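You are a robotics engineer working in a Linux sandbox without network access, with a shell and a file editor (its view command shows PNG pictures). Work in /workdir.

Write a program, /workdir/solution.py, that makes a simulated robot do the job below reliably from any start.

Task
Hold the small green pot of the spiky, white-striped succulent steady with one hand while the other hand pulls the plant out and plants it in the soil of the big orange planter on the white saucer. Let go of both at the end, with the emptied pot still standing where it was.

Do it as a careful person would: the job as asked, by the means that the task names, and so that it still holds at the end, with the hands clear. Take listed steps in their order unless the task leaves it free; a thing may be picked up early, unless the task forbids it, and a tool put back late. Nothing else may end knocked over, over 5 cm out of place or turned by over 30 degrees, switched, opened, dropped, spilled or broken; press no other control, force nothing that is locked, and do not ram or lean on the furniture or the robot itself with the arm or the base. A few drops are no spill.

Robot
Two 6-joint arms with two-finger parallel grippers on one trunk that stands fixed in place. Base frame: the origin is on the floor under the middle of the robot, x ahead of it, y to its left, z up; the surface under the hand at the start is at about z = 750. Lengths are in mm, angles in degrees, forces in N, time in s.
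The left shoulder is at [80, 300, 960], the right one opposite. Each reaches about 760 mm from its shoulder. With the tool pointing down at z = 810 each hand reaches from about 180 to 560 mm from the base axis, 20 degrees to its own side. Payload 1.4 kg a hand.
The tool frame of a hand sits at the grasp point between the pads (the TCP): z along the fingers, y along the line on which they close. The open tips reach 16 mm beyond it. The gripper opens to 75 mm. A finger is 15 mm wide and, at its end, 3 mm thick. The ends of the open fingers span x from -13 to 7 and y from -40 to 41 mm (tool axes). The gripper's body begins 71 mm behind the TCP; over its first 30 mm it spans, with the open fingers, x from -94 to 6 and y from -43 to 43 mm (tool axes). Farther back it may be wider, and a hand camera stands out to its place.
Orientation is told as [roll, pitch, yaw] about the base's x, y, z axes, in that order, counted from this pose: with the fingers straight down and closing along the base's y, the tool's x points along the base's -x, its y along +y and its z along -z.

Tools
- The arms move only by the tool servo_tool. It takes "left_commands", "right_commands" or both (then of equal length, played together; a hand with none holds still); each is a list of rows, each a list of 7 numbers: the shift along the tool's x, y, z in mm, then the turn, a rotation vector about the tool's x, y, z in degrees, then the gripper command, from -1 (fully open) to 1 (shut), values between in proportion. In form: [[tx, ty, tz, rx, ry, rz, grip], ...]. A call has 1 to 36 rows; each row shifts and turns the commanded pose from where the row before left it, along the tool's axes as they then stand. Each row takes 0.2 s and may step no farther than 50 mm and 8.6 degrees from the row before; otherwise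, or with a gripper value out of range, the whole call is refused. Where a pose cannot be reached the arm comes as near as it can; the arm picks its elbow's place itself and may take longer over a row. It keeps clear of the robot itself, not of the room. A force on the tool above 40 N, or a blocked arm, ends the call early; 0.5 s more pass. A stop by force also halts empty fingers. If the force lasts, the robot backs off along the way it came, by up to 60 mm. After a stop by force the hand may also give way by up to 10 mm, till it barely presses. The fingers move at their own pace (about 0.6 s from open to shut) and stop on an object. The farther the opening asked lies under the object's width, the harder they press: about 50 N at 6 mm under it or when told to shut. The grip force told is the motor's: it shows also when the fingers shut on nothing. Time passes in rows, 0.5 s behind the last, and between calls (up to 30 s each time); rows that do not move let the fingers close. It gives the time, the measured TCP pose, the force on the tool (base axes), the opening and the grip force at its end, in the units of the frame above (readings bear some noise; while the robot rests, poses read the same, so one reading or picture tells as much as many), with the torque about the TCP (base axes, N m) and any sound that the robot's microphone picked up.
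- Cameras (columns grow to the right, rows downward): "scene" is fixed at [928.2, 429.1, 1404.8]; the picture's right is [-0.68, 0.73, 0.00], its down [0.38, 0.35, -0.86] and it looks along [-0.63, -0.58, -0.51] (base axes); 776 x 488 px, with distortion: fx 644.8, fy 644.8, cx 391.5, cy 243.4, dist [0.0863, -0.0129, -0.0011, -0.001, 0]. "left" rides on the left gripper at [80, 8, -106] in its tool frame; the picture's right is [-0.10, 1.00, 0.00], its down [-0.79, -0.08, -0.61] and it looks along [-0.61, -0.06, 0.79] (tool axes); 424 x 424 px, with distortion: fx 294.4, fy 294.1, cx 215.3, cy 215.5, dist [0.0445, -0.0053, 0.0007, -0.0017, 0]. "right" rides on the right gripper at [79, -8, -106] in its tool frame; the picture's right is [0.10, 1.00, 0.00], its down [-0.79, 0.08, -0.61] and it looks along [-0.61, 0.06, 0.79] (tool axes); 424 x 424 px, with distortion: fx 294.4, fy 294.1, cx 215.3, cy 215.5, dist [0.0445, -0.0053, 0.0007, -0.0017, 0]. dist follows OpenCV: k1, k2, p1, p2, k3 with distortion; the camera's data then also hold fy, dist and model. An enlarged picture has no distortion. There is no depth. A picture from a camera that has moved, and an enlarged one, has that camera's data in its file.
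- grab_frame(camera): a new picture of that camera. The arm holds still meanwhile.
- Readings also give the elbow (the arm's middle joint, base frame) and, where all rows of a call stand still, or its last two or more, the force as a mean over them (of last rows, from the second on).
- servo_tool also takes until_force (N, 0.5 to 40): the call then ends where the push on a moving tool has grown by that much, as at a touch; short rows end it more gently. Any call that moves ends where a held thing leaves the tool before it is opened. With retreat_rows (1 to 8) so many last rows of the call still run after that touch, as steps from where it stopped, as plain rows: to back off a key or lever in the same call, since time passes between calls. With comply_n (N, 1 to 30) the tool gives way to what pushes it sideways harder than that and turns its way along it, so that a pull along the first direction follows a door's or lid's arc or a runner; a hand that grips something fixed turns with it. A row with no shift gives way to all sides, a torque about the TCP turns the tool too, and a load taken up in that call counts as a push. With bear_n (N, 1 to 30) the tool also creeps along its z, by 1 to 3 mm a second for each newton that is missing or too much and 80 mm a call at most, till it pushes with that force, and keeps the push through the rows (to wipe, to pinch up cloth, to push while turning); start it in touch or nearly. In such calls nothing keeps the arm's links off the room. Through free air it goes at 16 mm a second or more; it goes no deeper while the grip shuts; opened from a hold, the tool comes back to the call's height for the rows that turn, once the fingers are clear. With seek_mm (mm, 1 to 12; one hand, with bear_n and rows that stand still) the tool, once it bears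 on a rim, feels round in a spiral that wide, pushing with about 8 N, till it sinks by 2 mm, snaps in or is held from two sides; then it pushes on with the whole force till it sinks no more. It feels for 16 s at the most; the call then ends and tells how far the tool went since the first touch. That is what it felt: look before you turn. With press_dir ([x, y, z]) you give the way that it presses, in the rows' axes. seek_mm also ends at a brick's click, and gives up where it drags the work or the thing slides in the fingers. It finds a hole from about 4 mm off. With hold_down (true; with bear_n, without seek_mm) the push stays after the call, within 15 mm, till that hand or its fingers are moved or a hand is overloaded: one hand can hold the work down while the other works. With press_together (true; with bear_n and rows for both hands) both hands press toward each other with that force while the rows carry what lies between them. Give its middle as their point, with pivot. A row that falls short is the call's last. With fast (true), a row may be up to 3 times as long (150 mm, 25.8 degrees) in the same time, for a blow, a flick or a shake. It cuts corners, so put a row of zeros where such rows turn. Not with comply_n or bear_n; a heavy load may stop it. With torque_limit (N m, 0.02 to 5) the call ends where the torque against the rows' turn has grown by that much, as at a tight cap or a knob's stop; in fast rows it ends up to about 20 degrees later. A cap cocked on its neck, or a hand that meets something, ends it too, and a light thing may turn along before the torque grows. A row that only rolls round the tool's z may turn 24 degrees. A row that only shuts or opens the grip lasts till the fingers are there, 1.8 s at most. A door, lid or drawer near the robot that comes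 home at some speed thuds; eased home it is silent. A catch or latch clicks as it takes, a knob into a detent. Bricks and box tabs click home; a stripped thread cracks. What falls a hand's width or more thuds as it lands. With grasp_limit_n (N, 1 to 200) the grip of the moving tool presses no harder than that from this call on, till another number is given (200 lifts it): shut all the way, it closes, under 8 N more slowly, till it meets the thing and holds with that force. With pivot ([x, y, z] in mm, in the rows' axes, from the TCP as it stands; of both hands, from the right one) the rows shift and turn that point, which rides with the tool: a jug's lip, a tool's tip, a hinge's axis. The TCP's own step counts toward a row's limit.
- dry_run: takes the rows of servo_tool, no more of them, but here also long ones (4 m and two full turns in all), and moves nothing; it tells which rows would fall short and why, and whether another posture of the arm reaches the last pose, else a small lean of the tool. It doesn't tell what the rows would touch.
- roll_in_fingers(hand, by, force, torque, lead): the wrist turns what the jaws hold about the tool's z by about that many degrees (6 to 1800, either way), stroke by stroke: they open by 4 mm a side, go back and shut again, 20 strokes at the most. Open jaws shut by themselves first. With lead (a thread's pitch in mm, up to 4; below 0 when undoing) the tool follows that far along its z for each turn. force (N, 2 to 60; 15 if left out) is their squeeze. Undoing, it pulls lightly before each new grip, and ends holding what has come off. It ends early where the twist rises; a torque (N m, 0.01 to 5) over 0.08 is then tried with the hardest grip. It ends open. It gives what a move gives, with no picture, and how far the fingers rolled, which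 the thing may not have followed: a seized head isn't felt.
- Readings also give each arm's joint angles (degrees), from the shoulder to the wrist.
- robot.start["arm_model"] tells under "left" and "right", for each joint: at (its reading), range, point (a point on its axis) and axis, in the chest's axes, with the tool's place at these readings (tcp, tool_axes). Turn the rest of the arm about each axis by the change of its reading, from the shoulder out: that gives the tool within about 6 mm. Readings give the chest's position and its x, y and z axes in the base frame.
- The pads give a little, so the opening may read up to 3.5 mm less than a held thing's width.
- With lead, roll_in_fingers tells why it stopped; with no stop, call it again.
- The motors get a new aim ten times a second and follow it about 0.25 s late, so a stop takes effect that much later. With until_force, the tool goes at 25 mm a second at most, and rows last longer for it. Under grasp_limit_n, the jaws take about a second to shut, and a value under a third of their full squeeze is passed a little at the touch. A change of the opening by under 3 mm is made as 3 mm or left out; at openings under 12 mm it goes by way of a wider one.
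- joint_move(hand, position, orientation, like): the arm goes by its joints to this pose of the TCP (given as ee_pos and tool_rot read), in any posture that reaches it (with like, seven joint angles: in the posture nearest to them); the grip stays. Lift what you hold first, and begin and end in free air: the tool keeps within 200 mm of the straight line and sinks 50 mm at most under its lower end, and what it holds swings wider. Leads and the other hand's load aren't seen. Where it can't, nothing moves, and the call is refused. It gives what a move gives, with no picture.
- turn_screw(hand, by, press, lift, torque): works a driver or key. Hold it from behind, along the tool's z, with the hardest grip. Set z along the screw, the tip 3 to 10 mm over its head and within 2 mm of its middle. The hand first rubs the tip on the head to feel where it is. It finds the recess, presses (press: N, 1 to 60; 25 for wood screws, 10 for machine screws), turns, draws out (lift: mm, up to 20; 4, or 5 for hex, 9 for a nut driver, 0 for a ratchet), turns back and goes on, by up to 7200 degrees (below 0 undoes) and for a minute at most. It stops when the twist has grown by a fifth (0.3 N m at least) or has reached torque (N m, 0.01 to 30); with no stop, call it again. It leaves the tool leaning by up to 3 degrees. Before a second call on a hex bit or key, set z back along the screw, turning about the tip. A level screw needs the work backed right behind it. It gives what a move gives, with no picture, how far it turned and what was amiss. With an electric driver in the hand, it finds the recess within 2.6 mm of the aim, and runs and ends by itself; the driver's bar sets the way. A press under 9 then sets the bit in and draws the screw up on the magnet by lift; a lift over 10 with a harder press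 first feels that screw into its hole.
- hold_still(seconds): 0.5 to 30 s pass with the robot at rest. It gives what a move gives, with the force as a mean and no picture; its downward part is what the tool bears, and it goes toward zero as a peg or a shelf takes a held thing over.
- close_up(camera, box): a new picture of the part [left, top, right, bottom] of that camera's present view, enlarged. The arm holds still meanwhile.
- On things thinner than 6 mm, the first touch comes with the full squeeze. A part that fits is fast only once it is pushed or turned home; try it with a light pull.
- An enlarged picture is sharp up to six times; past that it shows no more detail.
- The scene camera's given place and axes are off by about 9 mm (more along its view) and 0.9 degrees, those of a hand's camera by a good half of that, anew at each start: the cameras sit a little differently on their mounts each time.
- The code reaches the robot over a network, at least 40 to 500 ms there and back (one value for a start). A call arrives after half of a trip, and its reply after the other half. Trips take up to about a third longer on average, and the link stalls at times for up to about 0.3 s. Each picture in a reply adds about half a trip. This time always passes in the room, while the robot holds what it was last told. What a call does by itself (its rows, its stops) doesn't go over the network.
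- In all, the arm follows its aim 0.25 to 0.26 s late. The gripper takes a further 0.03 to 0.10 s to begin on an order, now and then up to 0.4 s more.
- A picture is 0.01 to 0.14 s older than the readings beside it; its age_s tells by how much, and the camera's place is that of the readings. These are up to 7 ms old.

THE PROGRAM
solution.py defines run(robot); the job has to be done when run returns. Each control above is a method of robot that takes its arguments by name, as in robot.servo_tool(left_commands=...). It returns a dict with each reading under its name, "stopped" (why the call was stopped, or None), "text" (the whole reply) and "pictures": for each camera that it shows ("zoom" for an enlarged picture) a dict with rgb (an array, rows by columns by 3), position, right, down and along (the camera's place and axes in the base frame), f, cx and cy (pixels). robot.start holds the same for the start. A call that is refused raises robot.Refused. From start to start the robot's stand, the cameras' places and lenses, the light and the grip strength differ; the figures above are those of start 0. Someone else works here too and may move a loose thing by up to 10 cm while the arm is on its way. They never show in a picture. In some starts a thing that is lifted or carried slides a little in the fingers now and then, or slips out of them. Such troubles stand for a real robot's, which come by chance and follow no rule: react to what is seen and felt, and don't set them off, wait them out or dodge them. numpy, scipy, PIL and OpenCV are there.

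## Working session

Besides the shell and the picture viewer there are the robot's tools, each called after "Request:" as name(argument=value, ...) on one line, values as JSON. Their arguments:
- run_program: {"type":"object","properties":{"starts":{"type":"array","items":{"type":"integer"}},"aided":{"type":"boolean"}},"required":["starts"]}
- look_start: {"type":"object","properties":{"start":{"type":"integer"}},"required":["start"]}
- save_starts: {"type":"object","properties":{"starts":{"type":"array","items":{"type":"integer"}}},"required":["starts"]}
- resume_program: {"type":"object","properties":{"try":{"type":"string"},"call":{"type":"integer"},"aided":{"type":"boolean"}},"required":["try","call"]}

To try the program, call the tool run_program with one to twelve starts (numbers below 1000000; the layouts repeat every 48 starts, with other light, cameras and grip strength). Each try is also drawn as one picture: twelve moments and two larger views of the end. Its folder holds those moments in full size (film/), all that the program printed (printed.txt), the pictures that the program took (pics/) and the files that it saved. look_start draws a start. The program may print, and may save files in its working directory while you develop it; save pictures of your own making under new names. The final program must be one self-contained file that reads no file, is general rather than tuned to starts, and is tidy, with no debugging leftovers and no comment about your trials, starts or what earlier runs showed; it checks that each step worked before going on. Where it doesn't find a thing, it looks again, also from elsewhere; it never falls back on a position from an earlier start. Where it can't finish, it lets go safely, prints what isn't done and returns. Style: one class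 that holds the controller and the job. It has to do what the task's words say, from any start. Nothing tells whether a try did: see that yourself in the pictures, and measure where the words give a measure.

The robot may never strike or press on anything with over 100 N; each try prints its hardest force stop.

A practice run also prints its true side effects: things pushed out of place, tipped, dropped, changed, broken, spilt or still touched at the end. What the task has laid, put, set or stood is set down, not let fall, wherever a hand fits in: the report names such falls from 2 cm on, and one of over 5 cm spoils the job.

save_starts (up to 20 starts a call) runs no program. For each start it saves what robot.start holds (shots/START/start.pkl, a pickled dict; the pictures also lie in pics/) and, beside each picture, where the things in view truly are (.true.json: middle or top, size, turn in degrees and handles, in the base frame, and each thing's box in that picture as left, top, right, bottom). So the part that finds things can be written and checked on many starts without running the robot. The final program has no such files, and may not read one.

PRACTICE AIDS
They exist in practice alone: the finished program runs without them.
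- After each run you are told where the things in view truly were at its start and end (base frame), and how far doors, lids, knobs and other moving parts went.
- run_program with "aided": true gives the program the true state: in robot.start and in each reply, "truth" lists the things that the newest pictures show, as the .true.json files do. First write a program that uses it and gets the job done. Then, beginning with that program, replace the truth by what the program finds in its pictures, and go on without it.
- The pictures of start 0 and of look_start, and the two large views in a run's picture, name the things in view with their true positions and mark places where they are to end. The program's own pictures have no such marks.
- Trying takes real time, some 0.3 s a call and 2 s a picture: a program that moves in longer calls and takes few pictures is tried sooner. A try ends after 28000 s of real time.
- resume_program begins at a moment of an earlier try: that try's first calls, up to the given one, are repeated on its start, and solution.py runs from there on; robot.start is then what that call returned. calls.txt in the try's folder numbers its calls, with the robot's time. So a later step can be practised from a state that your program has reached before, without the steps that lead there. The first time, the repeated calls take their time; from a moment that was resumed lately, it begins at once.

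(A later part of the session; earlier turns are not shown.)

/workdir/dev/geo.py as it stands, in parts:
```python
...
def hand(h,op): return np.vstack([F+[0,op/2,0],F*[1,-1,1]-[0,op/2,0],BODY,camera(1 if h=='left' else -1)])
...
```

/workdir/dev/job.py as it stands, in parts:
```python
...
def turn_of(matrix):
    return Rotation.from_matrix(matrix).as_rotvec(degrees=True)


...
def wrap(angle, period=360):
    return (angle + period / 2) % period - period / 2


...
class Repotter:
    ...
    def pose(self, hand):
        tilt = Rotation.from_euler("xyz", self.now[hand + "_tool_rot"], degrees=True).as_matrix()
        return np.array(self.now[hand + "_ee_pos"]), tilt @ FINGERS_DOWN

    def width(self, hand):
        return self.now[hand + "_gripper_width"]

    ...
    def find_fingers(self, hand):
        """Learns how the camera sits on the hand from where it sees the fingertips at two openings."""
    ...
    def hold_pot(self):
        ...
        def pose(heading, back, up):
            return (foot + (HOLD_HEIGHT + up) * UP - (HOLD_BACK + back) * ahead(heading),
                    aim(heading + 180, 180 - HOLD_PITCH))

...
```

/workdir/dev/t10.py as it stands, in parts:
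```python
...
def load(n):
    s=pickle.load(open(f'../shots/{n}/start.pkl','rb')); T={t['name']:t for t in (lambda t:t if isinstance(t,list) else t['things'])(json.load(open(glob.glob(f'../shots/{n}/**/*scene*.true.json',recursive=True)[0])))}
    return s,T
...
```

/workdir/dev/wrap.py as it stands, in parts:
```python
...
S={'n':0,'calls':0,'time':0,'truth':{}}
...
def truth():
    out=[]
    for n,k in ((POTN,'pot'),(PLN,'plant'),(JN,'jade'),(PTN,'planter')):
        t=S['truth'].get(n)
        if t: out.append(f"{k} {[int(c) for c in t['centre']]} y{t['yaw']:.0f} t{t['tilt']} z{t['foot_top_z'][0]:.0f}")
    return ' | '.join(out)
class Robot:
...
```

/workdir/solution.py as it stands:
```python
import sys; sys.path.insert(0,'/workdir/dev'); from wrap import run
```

```bash
cd /workdir; sed -n 345,395p dev/job.py; for s in 0 1 2 3; do echo == $s; cat runs/016_start$s/log.txt | cut -c1-260; done
```

```text
        """Brings the hand to a pose in free air and corrects it till the readings agree."""
        axes = self.lean[hand] @ upright_axes
        self.follow(hand, [(at, axes)], pace)
        for _ in range(6):
            p, r = self.pose(hand)
            if norm(at - p) < within and norm(turn_of(axes @ r.T)) < 1.2:
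                return
            better = self.corrected(hand, at, axes)
            if norm(better[0] - at) > 22:
                break
            self.follow(hand, [better], 10)
        if norm(at - self.pose(hand)[0]) > within + 3:
            raise Trouble(f"the {hand} hand is held back")

    def jaws(self, hand, opening, force=200):
        self.opening[hand] = opening
        self.play(hand, [np.zeros(6)], grasp_limit_n=force)
        return self.width(hand)

    def choose(self, hand, options, poses_of):
        """The first of the options whose poses are all within reach."""
        for option in options:
            if all(reaches(self.arm[hand], at, self.lean[hand] @ axes) for at, axes in poses_of(option)):
                return option
        raise Trouble(f"the {hand} hand has no posture for the work")

    # Looking

    def look(self, camera, box=None):
        if box is None:
            picture = self.robot.grab_frame(camera=camera)["pictures"][camera]
        else:
            picture = self.robot.close_up(camera=camera, box=box)["pictures"]["zoom"]
        return view_of(picture, self.pose(camera)[1] @ self.mount[camera] if camera in HANDS else 0.0)

    def find_fingers(self, hand):
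        """Learns how the camera sits on the hand from where it sees the fingertips at two openings."""
        views, tips = [], []
        at, axes = self.pose(hand)
        for opening in (26, OPEN):
            half = self.jaws(hand, opening) / 2 + 1
            views.append(self.look(hand, [85, 70, 345, 330]))
            tips += [[6, -half, 16], [6, half, 16]]
        tips = at + np.array(sorted(tips, key=lambda tip: tip[1])) @ axes.T
        change = np.log(views[0].rgb + 10) - np.log(views[1].rgb + 10)
        change -= np.median(change, axis=(0, 1))
        change = np.linalg.norm(change, axis=2) + 2 * np.abs(change[..., 0] - change[..., 2])
        mask = cv2.morphologyEx(np.uint8(change > 0.2), cv2.MORPH_OPEN, np.ones((3, 3)))
        _, labels, stats, _ = cv2.connectedComponentsWithStats(mask)
        mask = (labels > 0) & (stats[labels, cv2.CC_STAT_AREA] > 1500)
        skyline = np.where(mask.any(0), mask.argmax(0), len(mask))
== 0
[0 #0] start pot [510, 50, 779] y-90 t0 z750 | plant [510, 48, 806] y-90 t0 z753 | jade [472, -151, 841] y-90 t0 z757 | planter [515, -199, 815] y-90 t0 z754
[1 #1] jaws left -> 26.40 
[3 #3] jaws left -> 75.00 
[3 #4] find_fingers left -> True [-7.1 -2.2 -0.8] 
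[4 #5] jaws right -> 25.80 
[6 #7] jaws right -> 74.80 
[6 #8] find_fingers right -> True [-1.1  1.9 -1.2] 
[6 #10]     fit 1 planter 0.79 [ 505.9 -195.9  767.3] R[-1.   0.8 -2.8]
[6 #10] spot scene planter -> ([ 496.1 -210.4  754. ] -2.80) 
[12 #13]     fit 2 planter 0.61 [ 516.4 -183.5  756.1] R[3.6 0.1 1.6]
[12 #13] measure right planter -> ([ 517.3 -198.8  752.2] 1.60) lean R[3.6 0.2 0. ] 
[18 #18]     fit 3 planter 0.46 [ 515.6 -188.2  764.8] R[ 4.3 -1.5  3.3]
[18 #18] measure right planter -> ([ 511.  -202.7  758.8] 3.26) lean R[ 4.4 -1.4  0. ] 
[21 #19] survey_planter -> None [ 511.  -202.7  758.8] [  6.8 -14.5  -0. ] 47.48 pot [510, 50, 779] y-90 t0 z750 | plant [510, 48, 806] y-90 t0 z753 | jade [472, -151, 841] y-90 t0 z757 | planter [515, -199, 815] y-90 t0 z754
[21 #21]     fit 4 pot 0.79 [493.2  42.6 749.5] R[-0.8  0.4 -0.1]
[21 #21] spot scene pot -> ([493.6  42.9 750. ] -0.06) 
[34 #30]     fit 5 pot 0.65 [509.7  48.2 750.6] R[-0.3 -2.9 -0.3]
[34 #30] measure left pot -> ([505.   48.6 749.4] -0.28) lean R[-0.3 -2.9  0. ] 
[37 #34]     fit 6 pot 0.75 [507.9  46.6 750.1] R[-0.5 -2.9 -0.3]
[37 #34] measure left pot -> ([505.1  47.1 749.2] -0.28) lean R[-0.5 -2.9  0. ] 
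[47 #40] jaws left -> 45.20 
[47 #40] hold_pot -> None 45.20 74.80 pot [509, 50, 779] y-89 t0 z750 | plant [509, 47, 806] y-89 t0 z753 | jade [472, -151, 841] y-90 t0 z757 | planter [515, -199, 815] y-90 t0 z754
[53 #45]     fit 7 pot 0.71 [511.6  62.  752.3] R[1.8 1.  2.5]
[53 #45] measure right pot -> ([514.1  57.6 751.4] 2.50) lean R[1.8 1.  0. ] 
[56 #49]     fit 8 pot 0.81 [511.   58.9 753.2] R[1.6 0.2 2.5]
[56 #49] measure right pot -> ([511.4  56.5 752.2] 2.54) lean R[1.6 0.3 0. ] 
[59 #53]     fit 9 pot 0.73 [511.9  57.8 753. ] R[1.5 0.3 2.7]
[59 #53] measure right pot -> ([512.4  55.7 752.6] 2.72) lean R[1.5 0.3 0. ] 
[68 #60] jaws right -> 57.20 
[68 #60] grip_plant -> None 45.20 57.20 pot [509, 49, 779] y-89 t0 z750 | plant [509, 45, 807] y-88 t1 z753 | jade [472, -151, 841] y-90 t0 z757 | planter [515, -199, 815] y-90 t0 z754
[80 #68] pull_out -> None 45.20 57.20 pot [507, 48, 782] y-90 t1 z752 | plant [508, 41, 874] y-89 t1 z821 | jade [472, -151, 841] y-90 t0 z757 | planter [515, -199, 815] y-90 t0 z754
[88 #70] carry -> None 45.20 57.20 pot [508, 49, 779] y-89 t0 z750 | plant [515, -223, 1009] y-82 t4 z954 | jade [472, -151, 841] y-90 t0 z757 | planter [515, -199, 815] y-90 t0 z754
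[91 #72] rim_height -> None tcp [ 519.9 -213.8  954.2] cmd [ 1.2  0.3 -1.4] 57.20 pot [508, 49, 779] y-89 t0 z750 | plant [517, -223, 917] y-82 t4 z862 | jade [472, -151, 841] y-90 t0 z757 | planter [515, -199, 815] y-90 t0 z754
[96 #74] rim_height -> None tcp [ 517.8 -212.   936.9] cmd [ 4.3 -1.3  3.9] 57.20 pot [508, 49, 779] y-89 t0 z750 | plant [516, -220, 901] y-81 t4 z845 | jade [472, -151, 841] y-90 t0 z757 | planter [515, -199, 815] y-90 t0 z754
[101 #76] rim_height -> None tcp [ 521.5 -213.1  927.8] cmd [ 3.1 -1.4  1. ] 57.20 pot [508, 49, 779] y-89 t0 z750 | plant [519, -222, 891] y-81 t4 z835 | jade [472, -151, 841] y-90 t0 z757 | planter [515, -199, 815] y-90 t0 z754
[107 #78] rim_height -> None tcp [ 522.5 -213.8  919.1] cmd [ 1.8 -1.  -2.3] 57.20 pot [508, 48, 779] y-90 t0 z750 | plant [520, -222, 882] y-81 t4 z826 | jade [472, -151, 841] y-90 t0 z757 | planter [515, -199, 815] y-90 t0 z754
[112 #80] rim_height -> None tcp [ 521.8 -214.   908.3] cmd [ 1.5 -0.6 -3.5] 57.20 pot [508, 48, 779] y-90 t0 z750 | plant [520, -223, 872] y-81 t4 z816 | jade [472, -151, 841] y-90 t0 z758 | planter [515, -199, 815] y-90 t0 z754
[117 #82] rim_height -> 881.02 tcp [ 522.3 -213.3  897.5] cmd [ 0.5 -0.9 -4.7] 57.20 pot [508, 48, 779] y-90 t0 z750 | plant [520, -222, 861] y-81 t4 z804 | jade [472, -151, 841] y-90 t0 z758 | planter [514, -199, 815] y-90 t0 z754
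[123 #84] rim_height -> 880.24 tcp [ 522.3 -213.2  888.4] cmd [-0.3 -1.2 -7.6] 57.20 pot [508, 48, 779] y-90 t0 z750 | plant [521, -222, 852] y-81 t5 z796 | jade [472, -151, 841] y-90 t0 z758 | planter [514, -200, 815] y-90 t0 z754
[128 #86] rim_height -> 879.49 tcp [ 522.7 -212.7  884.2] cmd [-1.6 -2.  -9.6] 57.20 pot [508, 48, 779] y-90 t0 z750 | plant [521, -221, 847] y-81 t5 z791 | jade [472, -151, 841] y-90 t0 z758 | planter [514, -200, 815] y-90 t0 z754
[133 #88] rim_height -> 879.52 tcp [ 521.7 -213.   881.2] cmd [-1.8 -2.3 -9.3] 57.20 pot [508, 48, 779] y-90 t0 z750 | plant [520, -221, 845] y-81 t5 z788 | jade [472, -151, 841] y-90 t0 z758 | planter [514, -200, 815] y-90 t0 z754
[133 #88] plant -> None 45.20 57.20 pot [508, 48, 779] y-90 t0 z750 | plant [520, -221, 845] y-81 t5 z788 | jade [472, -151, 841] y-90 t0 z758 | planter [514, -200, 815] y-90 t0 z754
[136 #90] jaws right -> 75.00 
[142 #93] release_plant -> None 45.20 75.00 pot [508, 48, 779] y-90 t0 z750 | plant [521, -221, 853] y-81 t4 z797 | jade [472, -150, 841] y-92 t0 z758 | planter [514, -199, 815] y-90 t0 z754
[145 #95] jaws left -> 75.00 
[149 #96] release_pot -> None 75.00 75.00 pot [509, 48, 779] y-90 t0 z750 | plant [522, -221, 853] y-81 t4 z797 | jade [472, -150, 841] y-92 t0 z758 | planter [514, -199, 815] y-90 t0 z754
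[149 #96] end pot [509, 48, 779] y-90 t0 z750 | plant [522, -221, 853] y-81 t4 z797 | jade [472, -150, 841] y-92 t0 z758 | planter [514, -199, 815] y-90 t0 z754
== 1
[0 #0] start pot [610, 150, 779] y-90 t0 z750 | plant [610, 148, 806] y-90 t0 z753 | jade [572, -51, 841] y-90 t0 z757 | planter [615, -99, 815] y-90 t0 z754
[1 #1] jaws left -> 26.50 
[3 #3] jaws left -> 75.00 
[3 #4] find_fingers left -> True [-1.4  0.2  8.2] 
[4 #5] jaws right -> 26.20 
[5 #7] jaws right -> 75.00 
[5 #8] find_fingers right -> True [-1.8 -2.1 -1.4] 
[5 #10]     fit 1 planter 0.62 [ 611.5 -117.8  771.3] R[ 0.3 -0.5 -2.6]
[5 #10] spot scene planter -> ([ 620.1 -111.2  754. ] -2.56) 
[12 #13]     fit 2 planter 0.66 [613.5 -91.1 751.8] R[ 1.4  0.6 -0. ]
[12 #13] measure right planter -> ([616.3 -97.4 750.7] -0.03) lean R[1.4 0.6 0. ] 
[17 #18]     fit 3 planter 0.50 [611.5 -98.6 745.6] R[-2.1  5.2  1.8]
[17 #18] measure right planter -> ([629.5 -90.8 753.8] 1.82) lean R[-2.2  5.2  0. ] 
[19 #19] survey_planter -> None [629.5 -90.8 753.8] [  4.  -15.5  -0. ] 35.02 pot [610, 150, 779] y-90 t0 z750 | plant [610, 148, 806] y-90 t0 z753 | jade [572, -51, 841] y-90 t0 z757 | planter [615, -99, 815] y-90 t0 z754
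[19 #21]     fit 4 pot 0.81 [613.  136.8 749.2] R[-0.7 -0.4  0.3]
[19 #21] spot scene pot -> ([612.6 136.3 750. ] 0.26) 
[29 #26]     fit 5 pot 0.78 [612.7 145.6 744.5] R[-0.7  4.2 -1.1]
[29 #26] measure left pot -> ([619.8 146.7 744.5] -1.14) lean R[-0.7  4.2  0. ] 
[32 #30]     fit 6 pot 0.88 [614.6 146.2 743.9] R[-0.7  3.9 -0.7]
[32 #30] measure left pot -> ([618.2 146.8 743.8] -0.66) lean R[-0.7  3.9  0. ] 
[40 #37] hold_pot RAISED Trouble('the left hand is held back') pot [610, 150, 779] y-90 t0 z750 | plant [610, 148, 806] y-90 t0 z753 | jade [572, -51, 841] y-90 t0 z757 | planter [615, -99, 815] y-90 t0 z754
[40 #37] end pot [610, 150, 779] y-90 t0 z750 | plant [610, 148, 806] y-90 t0 z753 | jade [572, -51, 841] y-90 t0 z757 | planter [615, -99, 815] y-90 t0 z754
== 2
[0 #0] start pot [510, 150, 779] y-90 t0 z750 | plant [510, 148, 806] y-90 t0 z753 | jade [472, -51, 841] y-90 t0 z757 | planter [515, -99, 815] y-90 t0 z754
[1 #1] jaws left -> 26.40 
[3 #3] jaws left -> 75.00 
[3 #4] find_fingers left -> True [-3.8 -1.6  4.7] 
[4 #5] jaws right -> 26.40 
[5 #7] jaws right -> 75.00 
[5 #8] find_fingers right -> True [ 6.4  1.3 -6.1] 
[5 #10]     fit 1 planter 0.54 [ 523.4 -117.   780.3] R[-1.4  0.1  0.7]
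[5 #11]     fit 2 planter 0.10 [300.7 -61.3 683.3] R[-1.2  1.2 -1.4]
[5 #12]     fit 3 planter 0.00 [ 966.2 -207.8 1466.1] R[-0.   0.   0.3]
[5 #13]     fit 4 planter 0.00 [-629711.6  209365.4 -865558.3] R[ 0. -0.  0.]
[5 #13] spot scene planter -> ([ 507.3 -110.5  754. ] 0.69) 
[14 #16]     fit 5 planter 0.65 [ 497.5 -109.4  740.9] R[-1.7  4.  -2.4]
[14 #16] measure right planter -> ([ 515.7 -102.2  747.6] -2.40) lean R[-1.6  4.1  0. ] 
[19 #21]     fit 6 planter 0.55 [ 515.3 -106.   733.9] R[-1.4  2.7  1.6]
[19 #21] measure right planter -> ([ 525.3 -100.6  738.2] 1.61) lean R[-1.5  2.7  0. ] 
[22 #22] survey_planter -> None [ 525.3 -100.6  738.2] [  5.7 -14.9  -0. ] 43.45 pot [510, 150, 779] y-90 t0 z750 | plant [510, 148, 806] y-90 t0 z753 | jade [472, -51, 841] y-90 t0 z757 | planter [515, -99, 815] y-90 t0 z754
[22 #24]     fit 7 pot 0.84 [505.  141.4 750.9] R[-0.9 -0.  -0.1]
[22 #24] spot scene pot -> ([504.5 141.9 750. ] -0.09) 
[30 #29]     fit 8 pot 0.65 [508.1 145.  749.2] R[-0.8 -0.4 -2.1]
[30 #29] measure left pot -> ([507.5 146.4 747.8] -2.08) lean R[-0.8 -0.4  0. ] 
[33 #33]     fit 9 pot 0.79 [507.  144.7 750.2] R[-0.9 -0.6 -2.4]
[33 #33] measure left pot -> ([506.5 145.6 749. ] -2.43) lean R[-1.  -0.6  0. ] 
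[42 #40] jaws left -> 46.00 
[42 #40] hold_pot -> None 46.00 75.00 pot [507, 150, 779] y-89 t0 z750 | plant [507, 147, 806] y-89 t0 z753 | jade [472, -51, 841] y-90 t0 z757 | planter [515, -99, 815] y-90 t0 z754
[48 #45]     fit 10 pot 0.71 [520.1 135.3 730.4] R[-4.3  2.4  2.8]
[48 #45] measure right pot -> ([526.6 147.5 738.5] 2.79) lean R[-4.4  2.3  0. ] 
[51 #49]     fit 11 pot 0.80 [523.9 141.7 732.4] R[-4.3  1.9  1.9]
[51 #49] measure right pot -> ([526.7 148.4 736.8] 1.93) lean R[-4.3  1.8  0. ] 
[54 #53]     fit 12 pot 0.81 [524.1 142.6 735.2] R[-4.2  2.   2. ]
[54 #53] measure right pot -> ([526.8 148.7 737.3] 2.04) lean R[-4.3  1.9  0. ] 
[60 #58] jaws right -> 56.80 
[60 #58] grip_plant -> None 46.00 56.80 pot [507, 150, 780] y-89 t1 z750 | plant [508, 145, 808] y-89 t3 z752 | jade [472, -51, 841] y-90 t0 z757 | planter [515, -99, 815] y-90 t0 z754
[72 #66] pull_out -> None 46.00 56.80 pot [507, 148, 785] y-89 t1 z756 | plant [508, 142, 873] y-89 t2 z819 | jade [472, -51, 841] y-90 t0 z757 | planter [515, -99, 815] y-90 t0 z754
[81 #69] carry -> None 46.00 56.10 pot [507, 149, 785] y-89 t1 z755 | plant [515, -121, 1027] y-88 t5 z971 | jade [472, -51, 841] y-90 t0 z757 | planter [515, -99, 815] y-90 t0 z754
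[86 #74] rim_height -> None tcp [ 534.4 -112.7  930.9] cmd [5.5 0.4 3.8] 56.10 pot [508, 149, 785] y-89 t1 z755 | plant [515, -123, 914] y-88 t5 z858 | jade [472, -51, 841] y-90 t0 z757 | planter [515, -99, 815] y-90 t0 z754
[92 #76] rim_height -> None tcp [ 537.1 -112.7  923.6] cmd [ 3.   0.9 -0.9] 56.10 pot [508, 149, 785] y-89 t1 z756 | plant [519, -123, 907] y-88 t5 z851 | jade [472, -51, 841] y-90 t0 z757 | planter [515, -99, 815] y-90 t0 z754
[98 #78] rim_height -> None tcp [ 534.5 -112.4  912. ] cmd [ 3.7  1.  -1.3] 55.20 pot [508, 148, 785] y-89 t1 z756 | plant [515, -125, 895] y-92 t5 z839 | jade [472, -51, 841] y-90 t0 z757 | planter [515, -99, 815] y-90 t0 z754
[103 #80] rim_height -> None tcp [ 535.7 -110.6  904. ] cmd [ 2.7 -0.5 -5.3] 54.60 pot [508, 148, 785] y-89 t1 z756 | plant [518, -127, 890] y-92 t4 z834 | jade [472, -51, 841] y-90 t0 z757 | planter [515, -99, 815] y-90 t0 z754
[109 #82] rim_height -> None tcp [ 535.  -110.3  894.2] cmd [ 2.6 -2.  -7.5] 53.70 pot [508, 148, 785] y-89 t1 z756 | plant [519, -129, 884] y-92 t7 z827 | jade [472, -51, 841] y-90 t0 z758 | planter [515, -99, 815] y-90 t0 z754
[115 #84] rim_height -> 859.14 tcp [ 536.2 -112.2  886. ] cmd [  1.1  -1.4 -11.3] 53.70 pot [508, 148, 786] y-89 t1 z756 | plant [521, -131, 876] y-92 t7 z818 | jade [472, -51, 841] y-90 t0 z758 | planter [515, -100, 815] y-90 t0 z754
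[121 #86] rim_height -> 858.50 tcp [ 537.3 -112.2  877.7] cmd [ -1.1  -1.3 -15. ] 53.70 pot [508, 148, 786] y-89 t1 z756 | plant [522, -131, 867] y-92 t7 z810 | jade [472, -51, 841] y-90 t0 z758 | planter [515, -100, 815] y-90 t0 z754
[126 #88] rim_height -> 858.33 tcp [ 534.5 -110.5  867.9] cmd [ -0.3  -3.  -15.2] 52.60 pot [508, 148, 786] y-89 t1 z756 | plant [521, -131, 860] y-93 t10 z801 | jade [472, -52, 841] y-89 t0 z758 | planter [515, -100, 815] y-90 t0 z754
[132 #90] rim_height -> 857.65 tcp [ 535.5 -109.7  862.1] cmd [ -1.2  -5.  -17. ] 52.60 pot [508, 148, 786] y-89 t1 z756 | plant [522, -131, 855] y-93 t11 z795 | jade [472, -52, 841] y-89 t0 z758 | planter [515, -100, 815] y-90 t0 z754
[132 #90] plant -> None 46.00 52.60 pot [508, 148, 786] y-89 t1 z756 | plant [522, -131, 855] y-93 t11 z795 | jade [472, -52, 841] y-89 t0 z758 | planter [515, -100, 815] y-90 t0 z754
[135 #92] jaws right -> 74.60 
[141 #95] release_plant -> None 46.00 74.60 pot [508, 148, 786] y-89 t1 z757 | plant [517, -129, 861] y-95 t16 z800 | jade [472, -52, 841] y-89 t0 z758 | planter [515, -100, 815] y-90 t0 z754
[144 #97] jaws left -> 74.80 
[147 #98] release_pot -> None 74.80 74.60 pot [510, 148, 779] y-89 t0 z750 | plant [517, -129, 861] y-95 t16 z800 | jade [472, -52, 841] y-89 t0 z758 | planter [515, -100, 815] y-90 t0 z754
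[147 #98] end pot [510, 148, 779] y-89 t0 z750 | plant [517, -129, 861] y-95 t16 z800 | jade [472, -52, 841] y-89 t0 z758 | planter [515, -100, 815] y-90 t0 z754
== 3
[0 #0] start pot [610, 100, 779] y-90 t0 z750 | plant [610, 98, 806] y-90 t0 z753 | jade [572, -101, 841] y-90 t0 z757 | planter [615, -149, 815] y-90 t0 z754
[1 #1] jaws left -> 26.40 
[3 #3] jaws left -> 75.00 
[3 #4] find_fingers left -> True [-1.5  5.6  1.6] 
[4 #5] jaws right -> 26.20 
[6 #7] jaws right -> 75.00 
[6 #8] find_fingers right -> True [ 3.8 -1.2 -0.2] 
[6 #10]     fit 1 planter 0.43 [ 605.3 -156.8  768.4] R[1.  0.1 2.2]
[6 #11]     fit 2 planter 0.00 [ 148789.5  350836.9 -494298.9] R[-0. -0. -0.]
[6 #12]     fit 3 planter 0.07 [676.6 -17.6 760.7] R[-0.1 -0.1 -1.8]
[6 #13]     fit 4 planter 0.00 [509.4 -12.4 720.2] R[0. 0. 0.]
[6 #13] spot scene planter -> ([ 608.1 -147.4  754. ] 2.21) 
[15 #16]     fit 5 planter 0.59 [ 623.9 -138.7  759.7] R[ 2.9 -1.4  3. ]
[15 #16] measure right planter -> ([ 618.4 -151.3  754.7] 3.00) lean R[ 2.9 -1.3  0. ] 
[21 #21]     fit 6 planter 0.51 [ 617.  -136.3  767.2] R[ 3.5 -0.5  0.5]
[21 #21] measure right planter -> ([ 615.4 -147.8  763.2] 0.54) lean R[ 3.5 -0.5  0. ] 
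[23 #22] survey_planter -> None [ 615.4 -147.8  763.2] [  4.  -15.5  -0. ] 34.94 pot [610, 100, 779] y-90 t0 z750 | plant [610, 98, 806] y-90 t0 z753 | jade [572, -101, 841] y-90 t0 z757 | planter [615, -149, 815] y-90 t0 z754
[23 #24]     fit 7 pot 0.32 [628.2  18.3 686.9] R[ -0.5   6.1 -26.3]
[23 #25]     fit 8 pot 0.29 [605.4  98.2 756.7] R[-0.1  0.8 -0.4]
[23 #26]     fit 9 pot 0.18 [540.8 -74.  933.7] R[  0.6   0.6 -30.5]
[23 #27]     fit 10 pot 0.07 [603.2 134.9 661.2] R[-0.   0.5 37.5]
[23 #27] spot scene pot -> None 
[23 #27] hold_pot RAISED Trouble("the small green pot wasn't found") pot [610, 100, 779] y-90 t0 z750 | plant [610, 98, 806] y-90 t0 z753 | jade [572, -101, 841] y-90 t0 z757 | planter [615, -149, 815] y-90 t0 z754
[23 #27] end pot [610, 100, 779] y-90 t0 z750 | plant [610, 98, 806] y-90 t0 z753 | jade [572, -101, 841] y-90 t0 z757 | planter [615, -149, 815] y-90 t0 z754
```

```bash
cd /workdir; ls runs/016_start0 runs/016_start0/film; cat dev/ms.py; cat runs/016_start1/calls.txt | tail -12 | cut -c1-400; nproc; free -g
```

```text
runs/016_start0:
calls.txt
f01.pkl
f02.pkl
f03.pkl
f04.pkl
f05.pkl
f06.pkl
f07.pkl
f08.pkl
f09.pkl
film
film.png
log.txt
m01.png
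m02.png
m03.png
m04.png
m05.png
m06.png
m07.png
m08.png
m09.png
pics
printed.txt
solution.py

runs/016_start0/film:
00_0s.png
01_6s.png
02_17s.png
03_32s.png
04_43s.png
05_55s.png
06_66s.png
07_79s.png
08_96s.png
09_117s.png
10_136s.png
11_149s.png
import sys,glob,cv2,numpy as np
fs=[f for a in sys.argv[2:] for f in sorted(glob.glob('/workdir/runs/'+a))]; cols=int(sys.argv[1]); W=min(1600//cols,530)
out=[]
for f in fs:
    im=cv2.imread(f); k=W/max(im.shape[:2]); im=cv2.resize(im,None,fx=k,fy=k,interpolation=cv2.INTER_AREA if k<1 else cv2.INTER_CUBIC)
    c=np.zeros((W,W,3),np.uint8); c[:im.shape[0],:im.shape[1]]=im[:W,:W]; cv2.putText(c,f[14:-4].replace('start','s').replace('pics/',''),(4,14),0,.45,(0,255,255),1); out.append(c)
while len(out)%cols: out.append(0*out[0])
cv2.imwrite('/workdir/dev/a.png',np.vstack([np.hstack(out[i:i+cols]) for i in range(0,len(out),cols)]))
26 29.0 s close_up
27 31.2 s servo_tool
28 32.1 s servo_tool
29 32.2 s grab_frame
30 32.4 s close_up
31 34.9 s servo_tool
32 35.7 s servo_tool
33 36.5 s servo_tool
34 37.5 s servo_tool
35 38.4 s servo_tool
36 39.2 s servo_tool
37 40.1 s servo_tool
2
               total        used        free      shared  buff/cache   available
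Mem:               3           0           3           0           0           3
Swap:              0           0           0
```

View /workdir/start0/pics/000_scene.png

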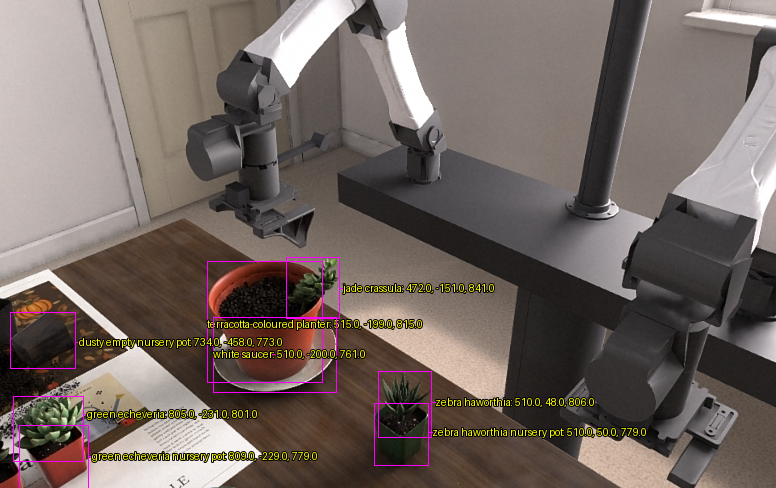

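View /workdir/runs/016_start0/film.png

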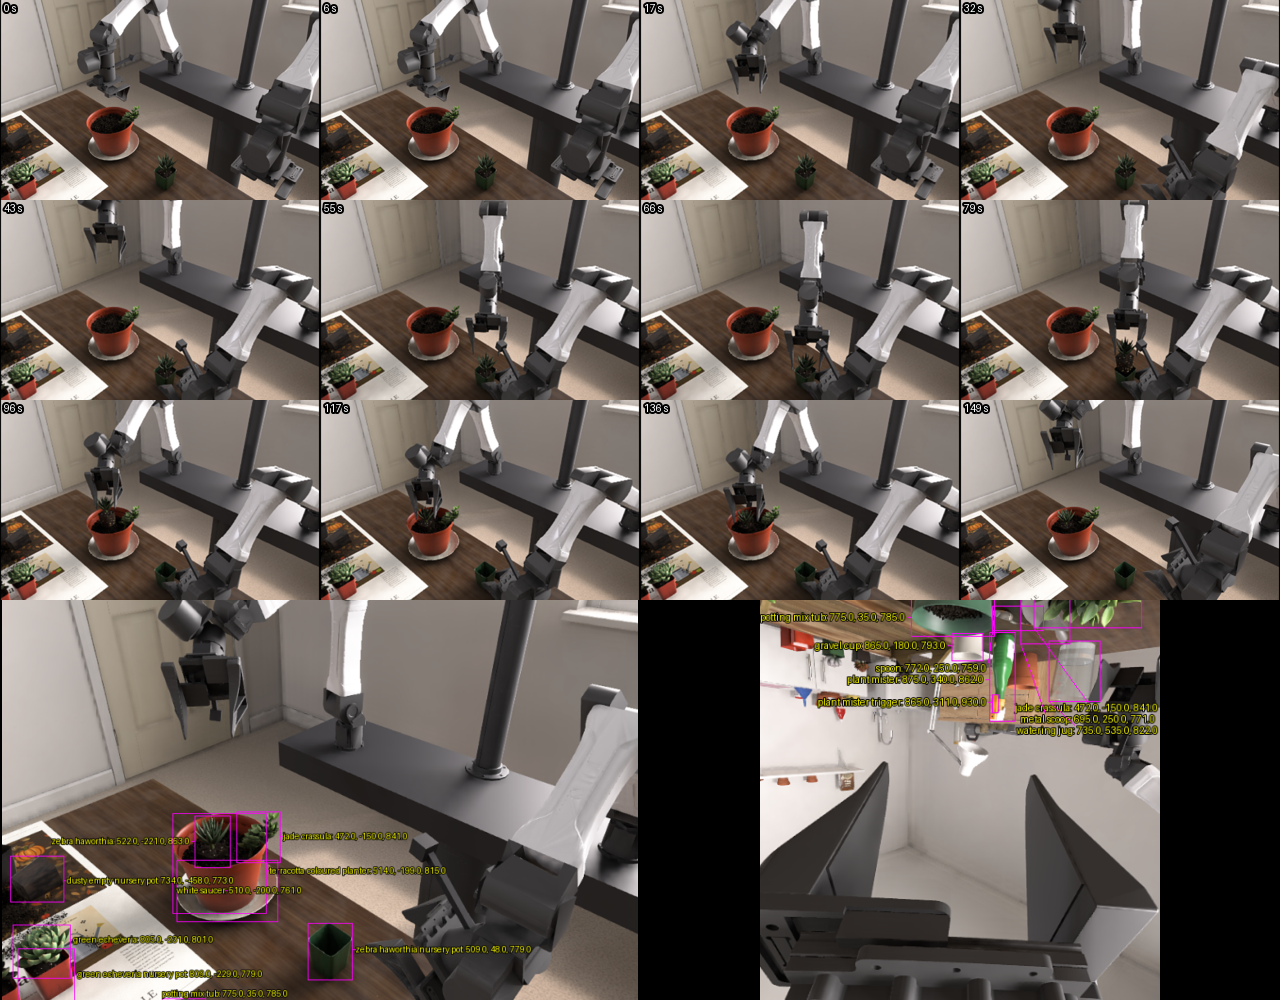

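View /workdir/runs/016_start1/film.png

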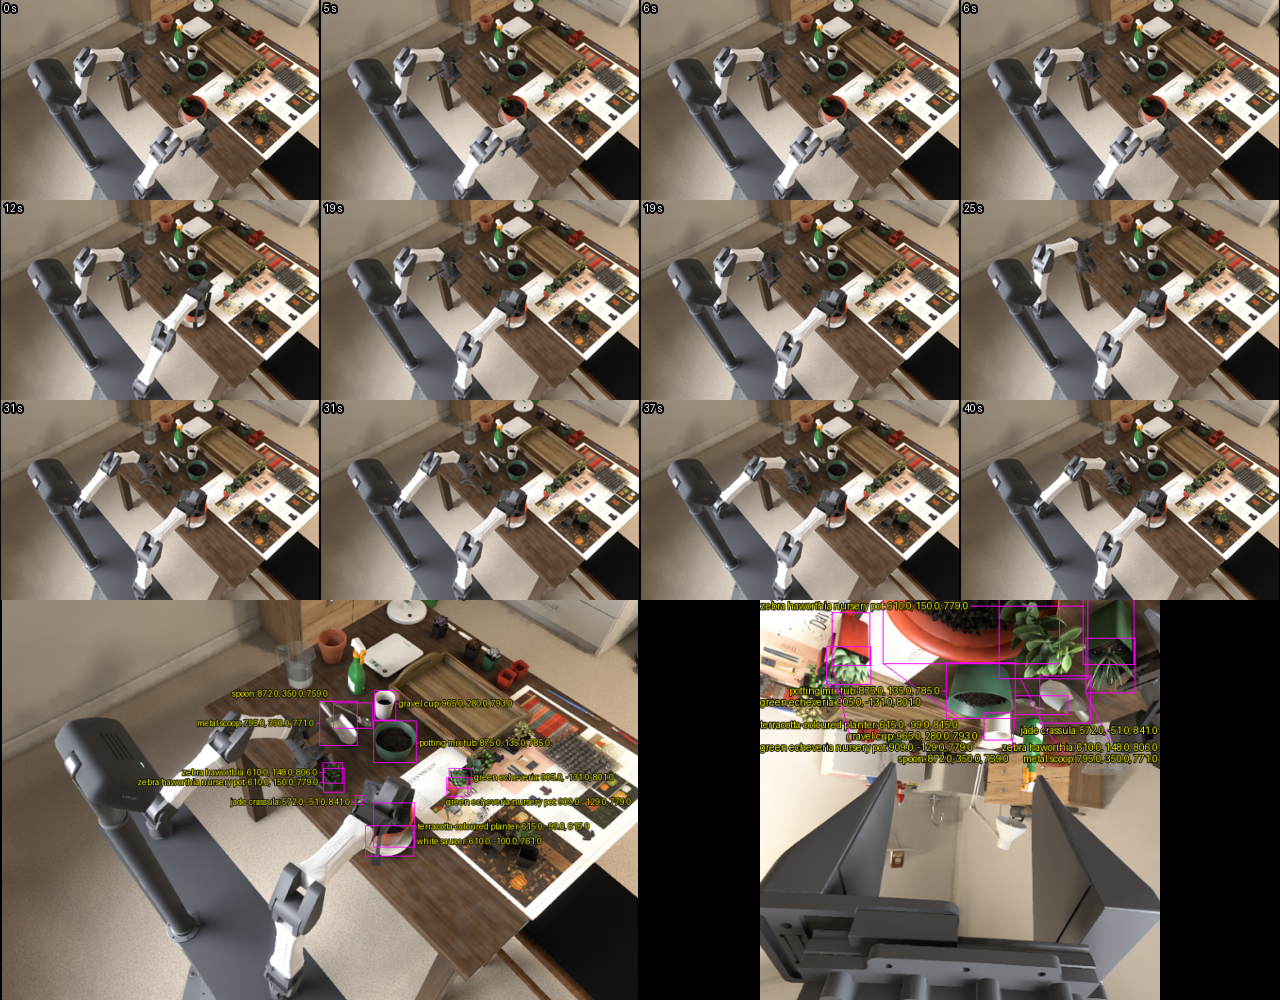

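```bash
cd /workdir; cat >> dev/wrap.py <<'E'
_play=job.Repotter.play
def play(s,hand,steps,**o):
    try: return _play(s,hand,steps,**o)
    finally:
        p,r=s.pose(hand); c,cr=s.command[hand]
        with open('moves.txt','a') as f: print(f"[{S['time']:.0f} #{S['calls']}]",hand[0],len(steps),'p',p,'c-p',c-p,'rot',job.turn_of(cr@r.T),'F',np.array(s.now[hand+'_force']),'q',np.array(s.now[hand+'_joint angles']),'w',s.width(hand),'|',truth(),file=f)
job.Repotter.play=play
E
cat > dev/exp7.py <<'E'
import wrap,job,numpy as np
def run(robot):
    wrap.S['truth']={t['name']:t for t in robot.start.get('truth') or []}
    s=job.Repotter(wrap.Robot(robot))
    s.find_fingers('left')
    try: s.hold_pot()
    except job.Trouble as t: print(t)
E
echo "import sys; sys.path.insert(0,'/workdir/dev'); from exp7 import run" > solution.py; python -c "
import pickle
s=pickle.load(open('shots/1/start.pkl','rb')); print(s['arm_model']['left'])"
```

```text
{'at': [-0.21, 26.47, 0.0, 92.44, 61.93, 89.62, -0.25], 'range': [[-148.0, 173.0], [-88.0, 118.0], [0.0, 0.0], [2.0, 175.0], [-88.0, 88.0], [2.0, 178.0], [-118.0, 118.0]], 'point': [[60.0, 300.0, -40.9], [80.0, 300.0, 0.0], [80.0, 300.0, 0.0], [197.7, 300.5, 236.3], [441.1, 301.4, 170.4], [479.6, 301.5, 95.9], [439.6, 301.2, 61.2]], 'axis': [[0.0, 0.0, -1.0], [-0.0037, 1.0, 0.0], [0.0, 0.0, 0.0], [-0.0037, 1.0, 0.0], [-0.0037, 1.0, 0.0], [0.9999, 0.0037, -0.0145], [0.0145, 0.0067, 0.9999]], 'slides': [False, False, False, False, False, False, False], 'tcp': [393.7, 300.3, -69.2], 'tool_axes': [[-0.9999, 0.0007, 0.0145], [0.0006, 1.0, -0.0067], [-0.0145, -0.0067, -0.9999]]}
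```

Request:
run_program(starts=[1,0], aided=true)

```text
start 1: the program ran to its end; ended at 23 s after 19 calls; force stops 0; side effects: pot spare is still touched; picture: runs/017_start1/film.png
truly, at the start (base frame, mm): zebra haworthia nursery pot middle [610.0, 150.0, 779.0], turned -90.0 degrees; zebra haworthia middle [610.0, 148.0, 806.0], turned -90.0 degrees; terracotta-coloured planter middle [615.0, -99.0, 815.0], turned -90.0 degrees; jade crassula middle [572.0, -51.0, 841.0], turned -90.0 degrees; white saucer middle [610.0, -100.0, 761.0], turned -90.0 degrees; metal scoop middle [795.0, 350.0, 771.0], turned 82.0 degrees
truly, at the end (base frame, mm): zebra haworthia nursery pot middle [608.0, 149.0, 779.0], turned -89.0 degrees; zebra haworthia middle [608.0, 147.0, 806.0], turned -89.0 degrees; jade crassula middle [572.0, -51.0, 841.0], turned -90.0 degrees; metal scoop middle [795.0, 350.0, 771.0], turned 82.0 degrees; terracotta-coloured planter middle [615.0, -99.0, 815.0], turned -90.0 degrees; white saucer middle [610.0, -100.0, 761.0], turned -90.0 degrees; potting mix tub middle [875.0, 135.0, 785.0], turned -90.0 degrees; spoon middle [872.0, 350.0, 759.0], turned -84.0 degrees; gravel cup middle [965.0, 280.0, 793.0], turned -90.0 degrees; green echeveria middle [905.0, -131.0, 801.0], turned -89.0 degrees; green echeveria nursery pot middle [909.0, -129.0, 779.0], turned -89.0 degrees
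truly, parts that move: plant mister trigger turns from 0 (shut) to 20 (open) degrees: -0 at the start, -0 to -0 on the way, -0 at the end

start 0: the program ran to its end; ended at 23 s after 19 calls; force stops 0; side effects: pot spare is still touched; picture: runs/017_start0/film.png
truly, at the start (base frame, mm): zebra haworthia nursery pot middle [510.0, 50.0, 779.0], turned -90.0 degrees; zebra haworthia middle [510.0, 48.0, 806.0], turned -90.0 degrees; terracotta-coloured planter middle [515.0, -199.0, 815.0], turned -90.0 degrees; jade crassula middle [472.0, -151.0, 841.0], turned -90.0 degrees; white saucer middle [510.0, -200.0, 761.0], turned -90.0 degrees; metal scoop middle [695.0, 250.0, 771.0], turned 82.0 degrees; dusty empty nursery pot middle [734.0, -458.0, 773.0], turned -82.0 degrees; watering jug middle [735.0, 535.0, 822.0], turned 110.0 degrees; green echeveria middle [805.0, -231.0, 801.0], turned -89.0 degrees; green echeveria nursery pot middle [809.0, -229.0, 779.0], turned -89.0 degrees
truly, at the end (base frame, mm): zebra haworthia nursery pot middle [510.0, 50.0, 779.0], turned -90.0 degrees; zebra haworthia middle [510.0, 47.0, 806.0], turned -90.0 degrees; terracotta-coloured planter middle [515.0, -199.0, 815.0], turned -90.0 degrees; jade crassula middle [472.0, -151.0, 841.0], turned -90.0 degrees; white saucer middle [510.0, -200.0, 761.0], turned -90.0 degrees; potting mix tub middle [775.0, 35.0, 785.0], turned -90.0 degrees; dusty empty nursery pot middle [734.0, -458.0, 773.0], turned -82.0 degrees; green echeveria middle [805.0, -231.0, 801.0], turned -89.0 degrees; green echeveria nursery pot middle [809.0, -229.0, 779.0], turned -89.0 degrees
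```

```bash
cd /workdir; for s in 1 0; do cat runs/017_start$s/log.txt | cut -c1-150; cut -d'|' -f1,2 runs/017_start$s/moves.txt; done
```

```text
[1 #1] jaws left -> 26.50 
[3 #3] jaws left -> 75.00 
[3 #4] find_fingers left -> True [-1.4  0.2  8.2] 
[3 #6]     fit 1 pot 0.80 [613.5 137.4 747.9] R[-0.7 -0.5  0.4]
[3 #6] spot scene pot -> ([612.5 136.3 750. ] 0.35) 
[11 #10]     fit 2 pot 0.71 [599.6 143.7 737.5] R[-1.2  5.8 -1. ]
[11 #10] measure left pot -> ([610.3 145.8 736.4] -0.99) lean R[-1.2  5.8  0. ] 
[14 #14]     fit 3 pot 0.84 [614.2 147.4 745.2] R[-0.8  5.9 -1.3]
[14 #14] measure left pot -> ([619.  148.  746.2] -1.25) lean R[-0.7  5.9  0. ] 
[23 #19] jaws left -> 48.50 
[23 #19] hold_pot -> None 48.50 75.00 pot [608, 149, 779] y-89 t0 z750 | plant [608, 147, 806] y-89 t0 z753 | jade [572, -51, 841] y-90 t0 z757 | plan
[1 #1] l 1 p [393.8 300.8 890.8] c-p [ 0.  -0.5  0. ] rot [0. 0. 0.] F [ 0.  -0.2 -0.7] q [-0.3 26.5  0.  92.4 61.9 89.6 -0.2] w 26.5 | pot [610, 150, 779] y-90 t0 z750 
[3 #3] l 1 p [393.8 300.8 890.8] c-p [ 0.  -0.5  0. ] rot [0. 0. 0.] F [ 0.1 -0.2  0.2] q [-0.3 26.5  0.  92.4 61.9 89.6 -0.2] w 75.0 | pot [610, 150, 779] y-90 t0 z750 
[8 #7] l 14 p [431.4 300.1 924.8] c-p [-1.4 -0.1  5.2] rot [-0.3 -0.4  0.6] F [3.9 0.8 0.6] q [-10.3  28.9   0.   83.1  72.   81.   68.9] w 75.0 | pot [610, 150, 779] y-90 t0 z750 
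[11 #8] l 11 p [597.2 235.4 841.7] c-p [ 1.4 -0.1  2.3] rot [-0.5 -1.  -0.1] F [-1.4 -0.3  1.1] q [-9.1 75.7  0.  33.5 72.9 44.6 88.4] w 75.0 | pot [610, 150, 779] y-90 t0 z750 
[14 #11] l 3 p [597.3 220.7 795.2] c-p [-0.1 -1.  -4.8] rot [-0.3  0.3 -0. ] F [-7.6 -1.4  1.9] q [-7.7 80.7  0.  34.4 68.  43.9 93.4] w 75.0 | pot [610, 150, 779] y-90 t0 z750 
[14 #12] l 1 p [597.7 220.7 793. ] c-p [-0.5 -1.8 -6.1] rot [-0.6  0.7 -0. ] F [-2.6 -0.1  0.9] q [-7.6 81.   0.  34.4 67.6 44.  93.5] w 75.0 | pot [610, 150, 779] y-90 t0 z750 
[18 #15] l 6 p [613.7 169.1 784.3] c-p [ 1.2 -1.5  0.9] rot [ 0.3 -0.4 -0.2] F [-7.2 -1.1  1.2] q [ -1.9  80.8   0.   36.7  58.2  44.1 104.9] w 75.0 | pot [610, 150, 779] y-90 t0 z750 
[18 #16] l 1 p [613.7 167.8 784.9] c-p [ 2.1 -1.4  1. ] rot [ 0.5 -0.7 -0.3] F [-2.4 -0.7  0. ] q [ -1.8  80.8   0.   36.6  58.2  44.1 104.9] w 75.0 | pot [610, 150, 779] y-90 t0 z750 
[19 #17] l 1 p [615.5 167.4 787. ] c-p [ 1.1 -1.1 -0.8] rot [ 0.4 -0.5 -0.1] F [-3.9  0.8  0.8] q [ -1.6  81.4   0.   34.7  59.2  44.4 104.6] w 75.0 | pot [610, 150, 779] y-90 t0 z750 
[20 #18] l 1 p [615.1 167.2 785.1] c-p [ 1.1 -0.8 -0.3] rot [ 0.4 -0.2 -0.1] F [-2.4 -0.2  0.5] q [ -1.6  80.9   0.   36.3  57.9  44.4 104.7] w 75.0 | pot [610, 150, 779] y-90 t0 z750 
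[23 #19] l 1 p [614.9 167.1 784.6] c-p [ 1.3 -0.7  0.2] rot [ 0.2 -0.2 -0.2] F [1.8 0.  0.3] q [ -1.6  80.5   0.   37.   57.3  44.6 105. ] w 48.5 | pot [608, 149, 779] y-89 t0 z750 
[1 #1] jaws left -> 26.40 
[3 #3] jaws left -> 75.00 
[3 #4] find_fingers left -> True [-7.2 -2.2 -0.7] 
[3 #6]     fit 1 pot 0.80 [493.2  42.6 749.5] R[-0.8  0.4 -0.1]
[3 #6] spot scene pot -> ([493.6  42.9 750. ] -0.11) 
[12 #11]     fit 2 pot 0.67 [509.4  47.7 749.2] R[-0.2 -2.8 -0.2]
[12 #11] measure left pot -> ([504.8  48.  748.2] -0.18) lean R[-0.2 -2.8  0. ] 
[15 #15]     fit 3 pot 0.76 [507.9  46.4 749.6] R[-0.5 -2.8 -0.1]
[15 #15] measure left pot -> ([505.3  46.8 748.9] -0.11) lean R[-0.5 -2.8  0. ] 
[23 #19] jaws left -> 45.40 
[23 #19] hold_pot -> None 45.40 75.00 pot [510, 50, 779] y-90 t0 z750 | plant [510, 47, 806] y-90 t0 z753 | jade [472, -151, 841] y-90 t0 z757 | plant
[1 #1] l 1 p [398.3 303.8 885.7] c-p [ 0.1 -0.6  0. ] rot [-0.  -0.  -0.2] F [ 0.  -0.6  0.3] q [-0.4 26.7  0.  93.1 59.9 90.3 -0.3] w 26.4 | pot [510, 50, 779] y-90 t0 z750 
[3 #3] l 1 p [398.3 303.3 885.7] c-p [ 0.1 -0.1  0. ] rot [ 0.  -0.  -0.1] F [-0.2  0.   0.8] q [-0.4 26.7  0.  93.1 59.9 90.3 -0.3] w 75.0 | pot [510, 50, 779] y-90 t0 z750 
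[8 #7] l 14 p [431.2 300.4 926.7] c-p [-1.2 -0.4  3.3] rot [-0.1 -0.2  0.5] F [6.  0.6 0.4] q [-10.4  28.6   0.   83.1  72.   80.9  68.7] w 75.0 | pot [510, 50, 779] y-90 t0 z750 
[11 #8] l 10 p [495.2 146.5 847.6] c-p [-1.6 -3.6 -3.6] rot [-0.5  0.7 -0.2] F [0.9 1.3 1.5] q [ 0.5 47.9  0.  86.9 43.7 44.5 91.1] w 75.0 | pot [510, 50, 779] y-90 t0 z750 
[12 #9] l 1 p [493.2 142.6 843.4] c-p [-0.8 -2.4 -2.1] rot [-0.4  0.5 -0.2] F [2.3 1.5 0. ] q [ 0.9 48.6  0.  87.1 43.3 44.  91.4] w 75.0 | pot [510, 50, 779] y-90 t0 z750 
[14 #12] l 3 p [506.8 124.2 807.3] c-p [-2.  -1.2 -5.1] rot [ 0.   0.8 -0.2] F [2.5 0.1 1.5] q [ 3.3 53.5  0.  87.6 31.8 44.1 95. ] w 75.0 | pot [510, 50, 779] y-90 t0 z750 
[15 #13] l 1 p [505.6 123.5 803.1] c-p [-2.3 -1.5 -4.7] rot [ 0.   0.9 -0.4] F [-2.9 -0.1  2.9] q [ 3.4 54.   0.  87.7 31.5 44.2 95.2] w 75.0 | pot [510, 50, 779] y-90 t0 z750 
[18 #16] l 6 p [507.5  66.8 793.1] c-p [-2.2  0.  -5.2] rot [ 0.3  0.5 -0.1] F [-1.7  1.5  2.2] q [ 10.4  55.8   0.   87.8  22.2  44.8 105. ] w 75.0 | pot [510, 50, 779] y-90 t0 z750 
[19 #17] l 1 p [506.5  67.2 789.7] c-p [-2.8 -0.4 -5.7] rot [ 0.4  0.6 -0.1] F [-1.8  0.3  1.3] q [ 10.4  56.3   0.   87.8  22.1  44.8 105. ] w 75.0 | pot [510, 50, 779] y-90 t0 z750 
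[20 #18] l 1 p [506.3  66.8 787.9] c-p [-3.4 -0.2 -5.3] rot [ 0.4  0.8 -0.1] F [0.4 0.2 2. ] q [ 10.6  56.4   0.   87.8  22.   45.1 105.1] w 75.0 | pot [510, 50, 779] y-90 t0 z750 
[23 #19] l 1 p [506.1  66.3 787. ] c-p [-3.2  0.3 -4.4] rot [ 0.3  0.6 -0.1] F [2.3 0.7 1.1] q [ 10.6  56.6   0.   87.7  22.   45.1 105.1] w 45.4 | pot [510, 50, 779] y-90 t0 z750 
```

```bash
cd /workdir; python dev/ms.py 4 '016_start0/m0[23].png' '016_start1/m0[23].png' '016_start2/m0[56].png' '016_start3/m0[56].png' '016_start0/m0[56].png' '016_start0/m0[89].png'
```

```text
(no output)
```

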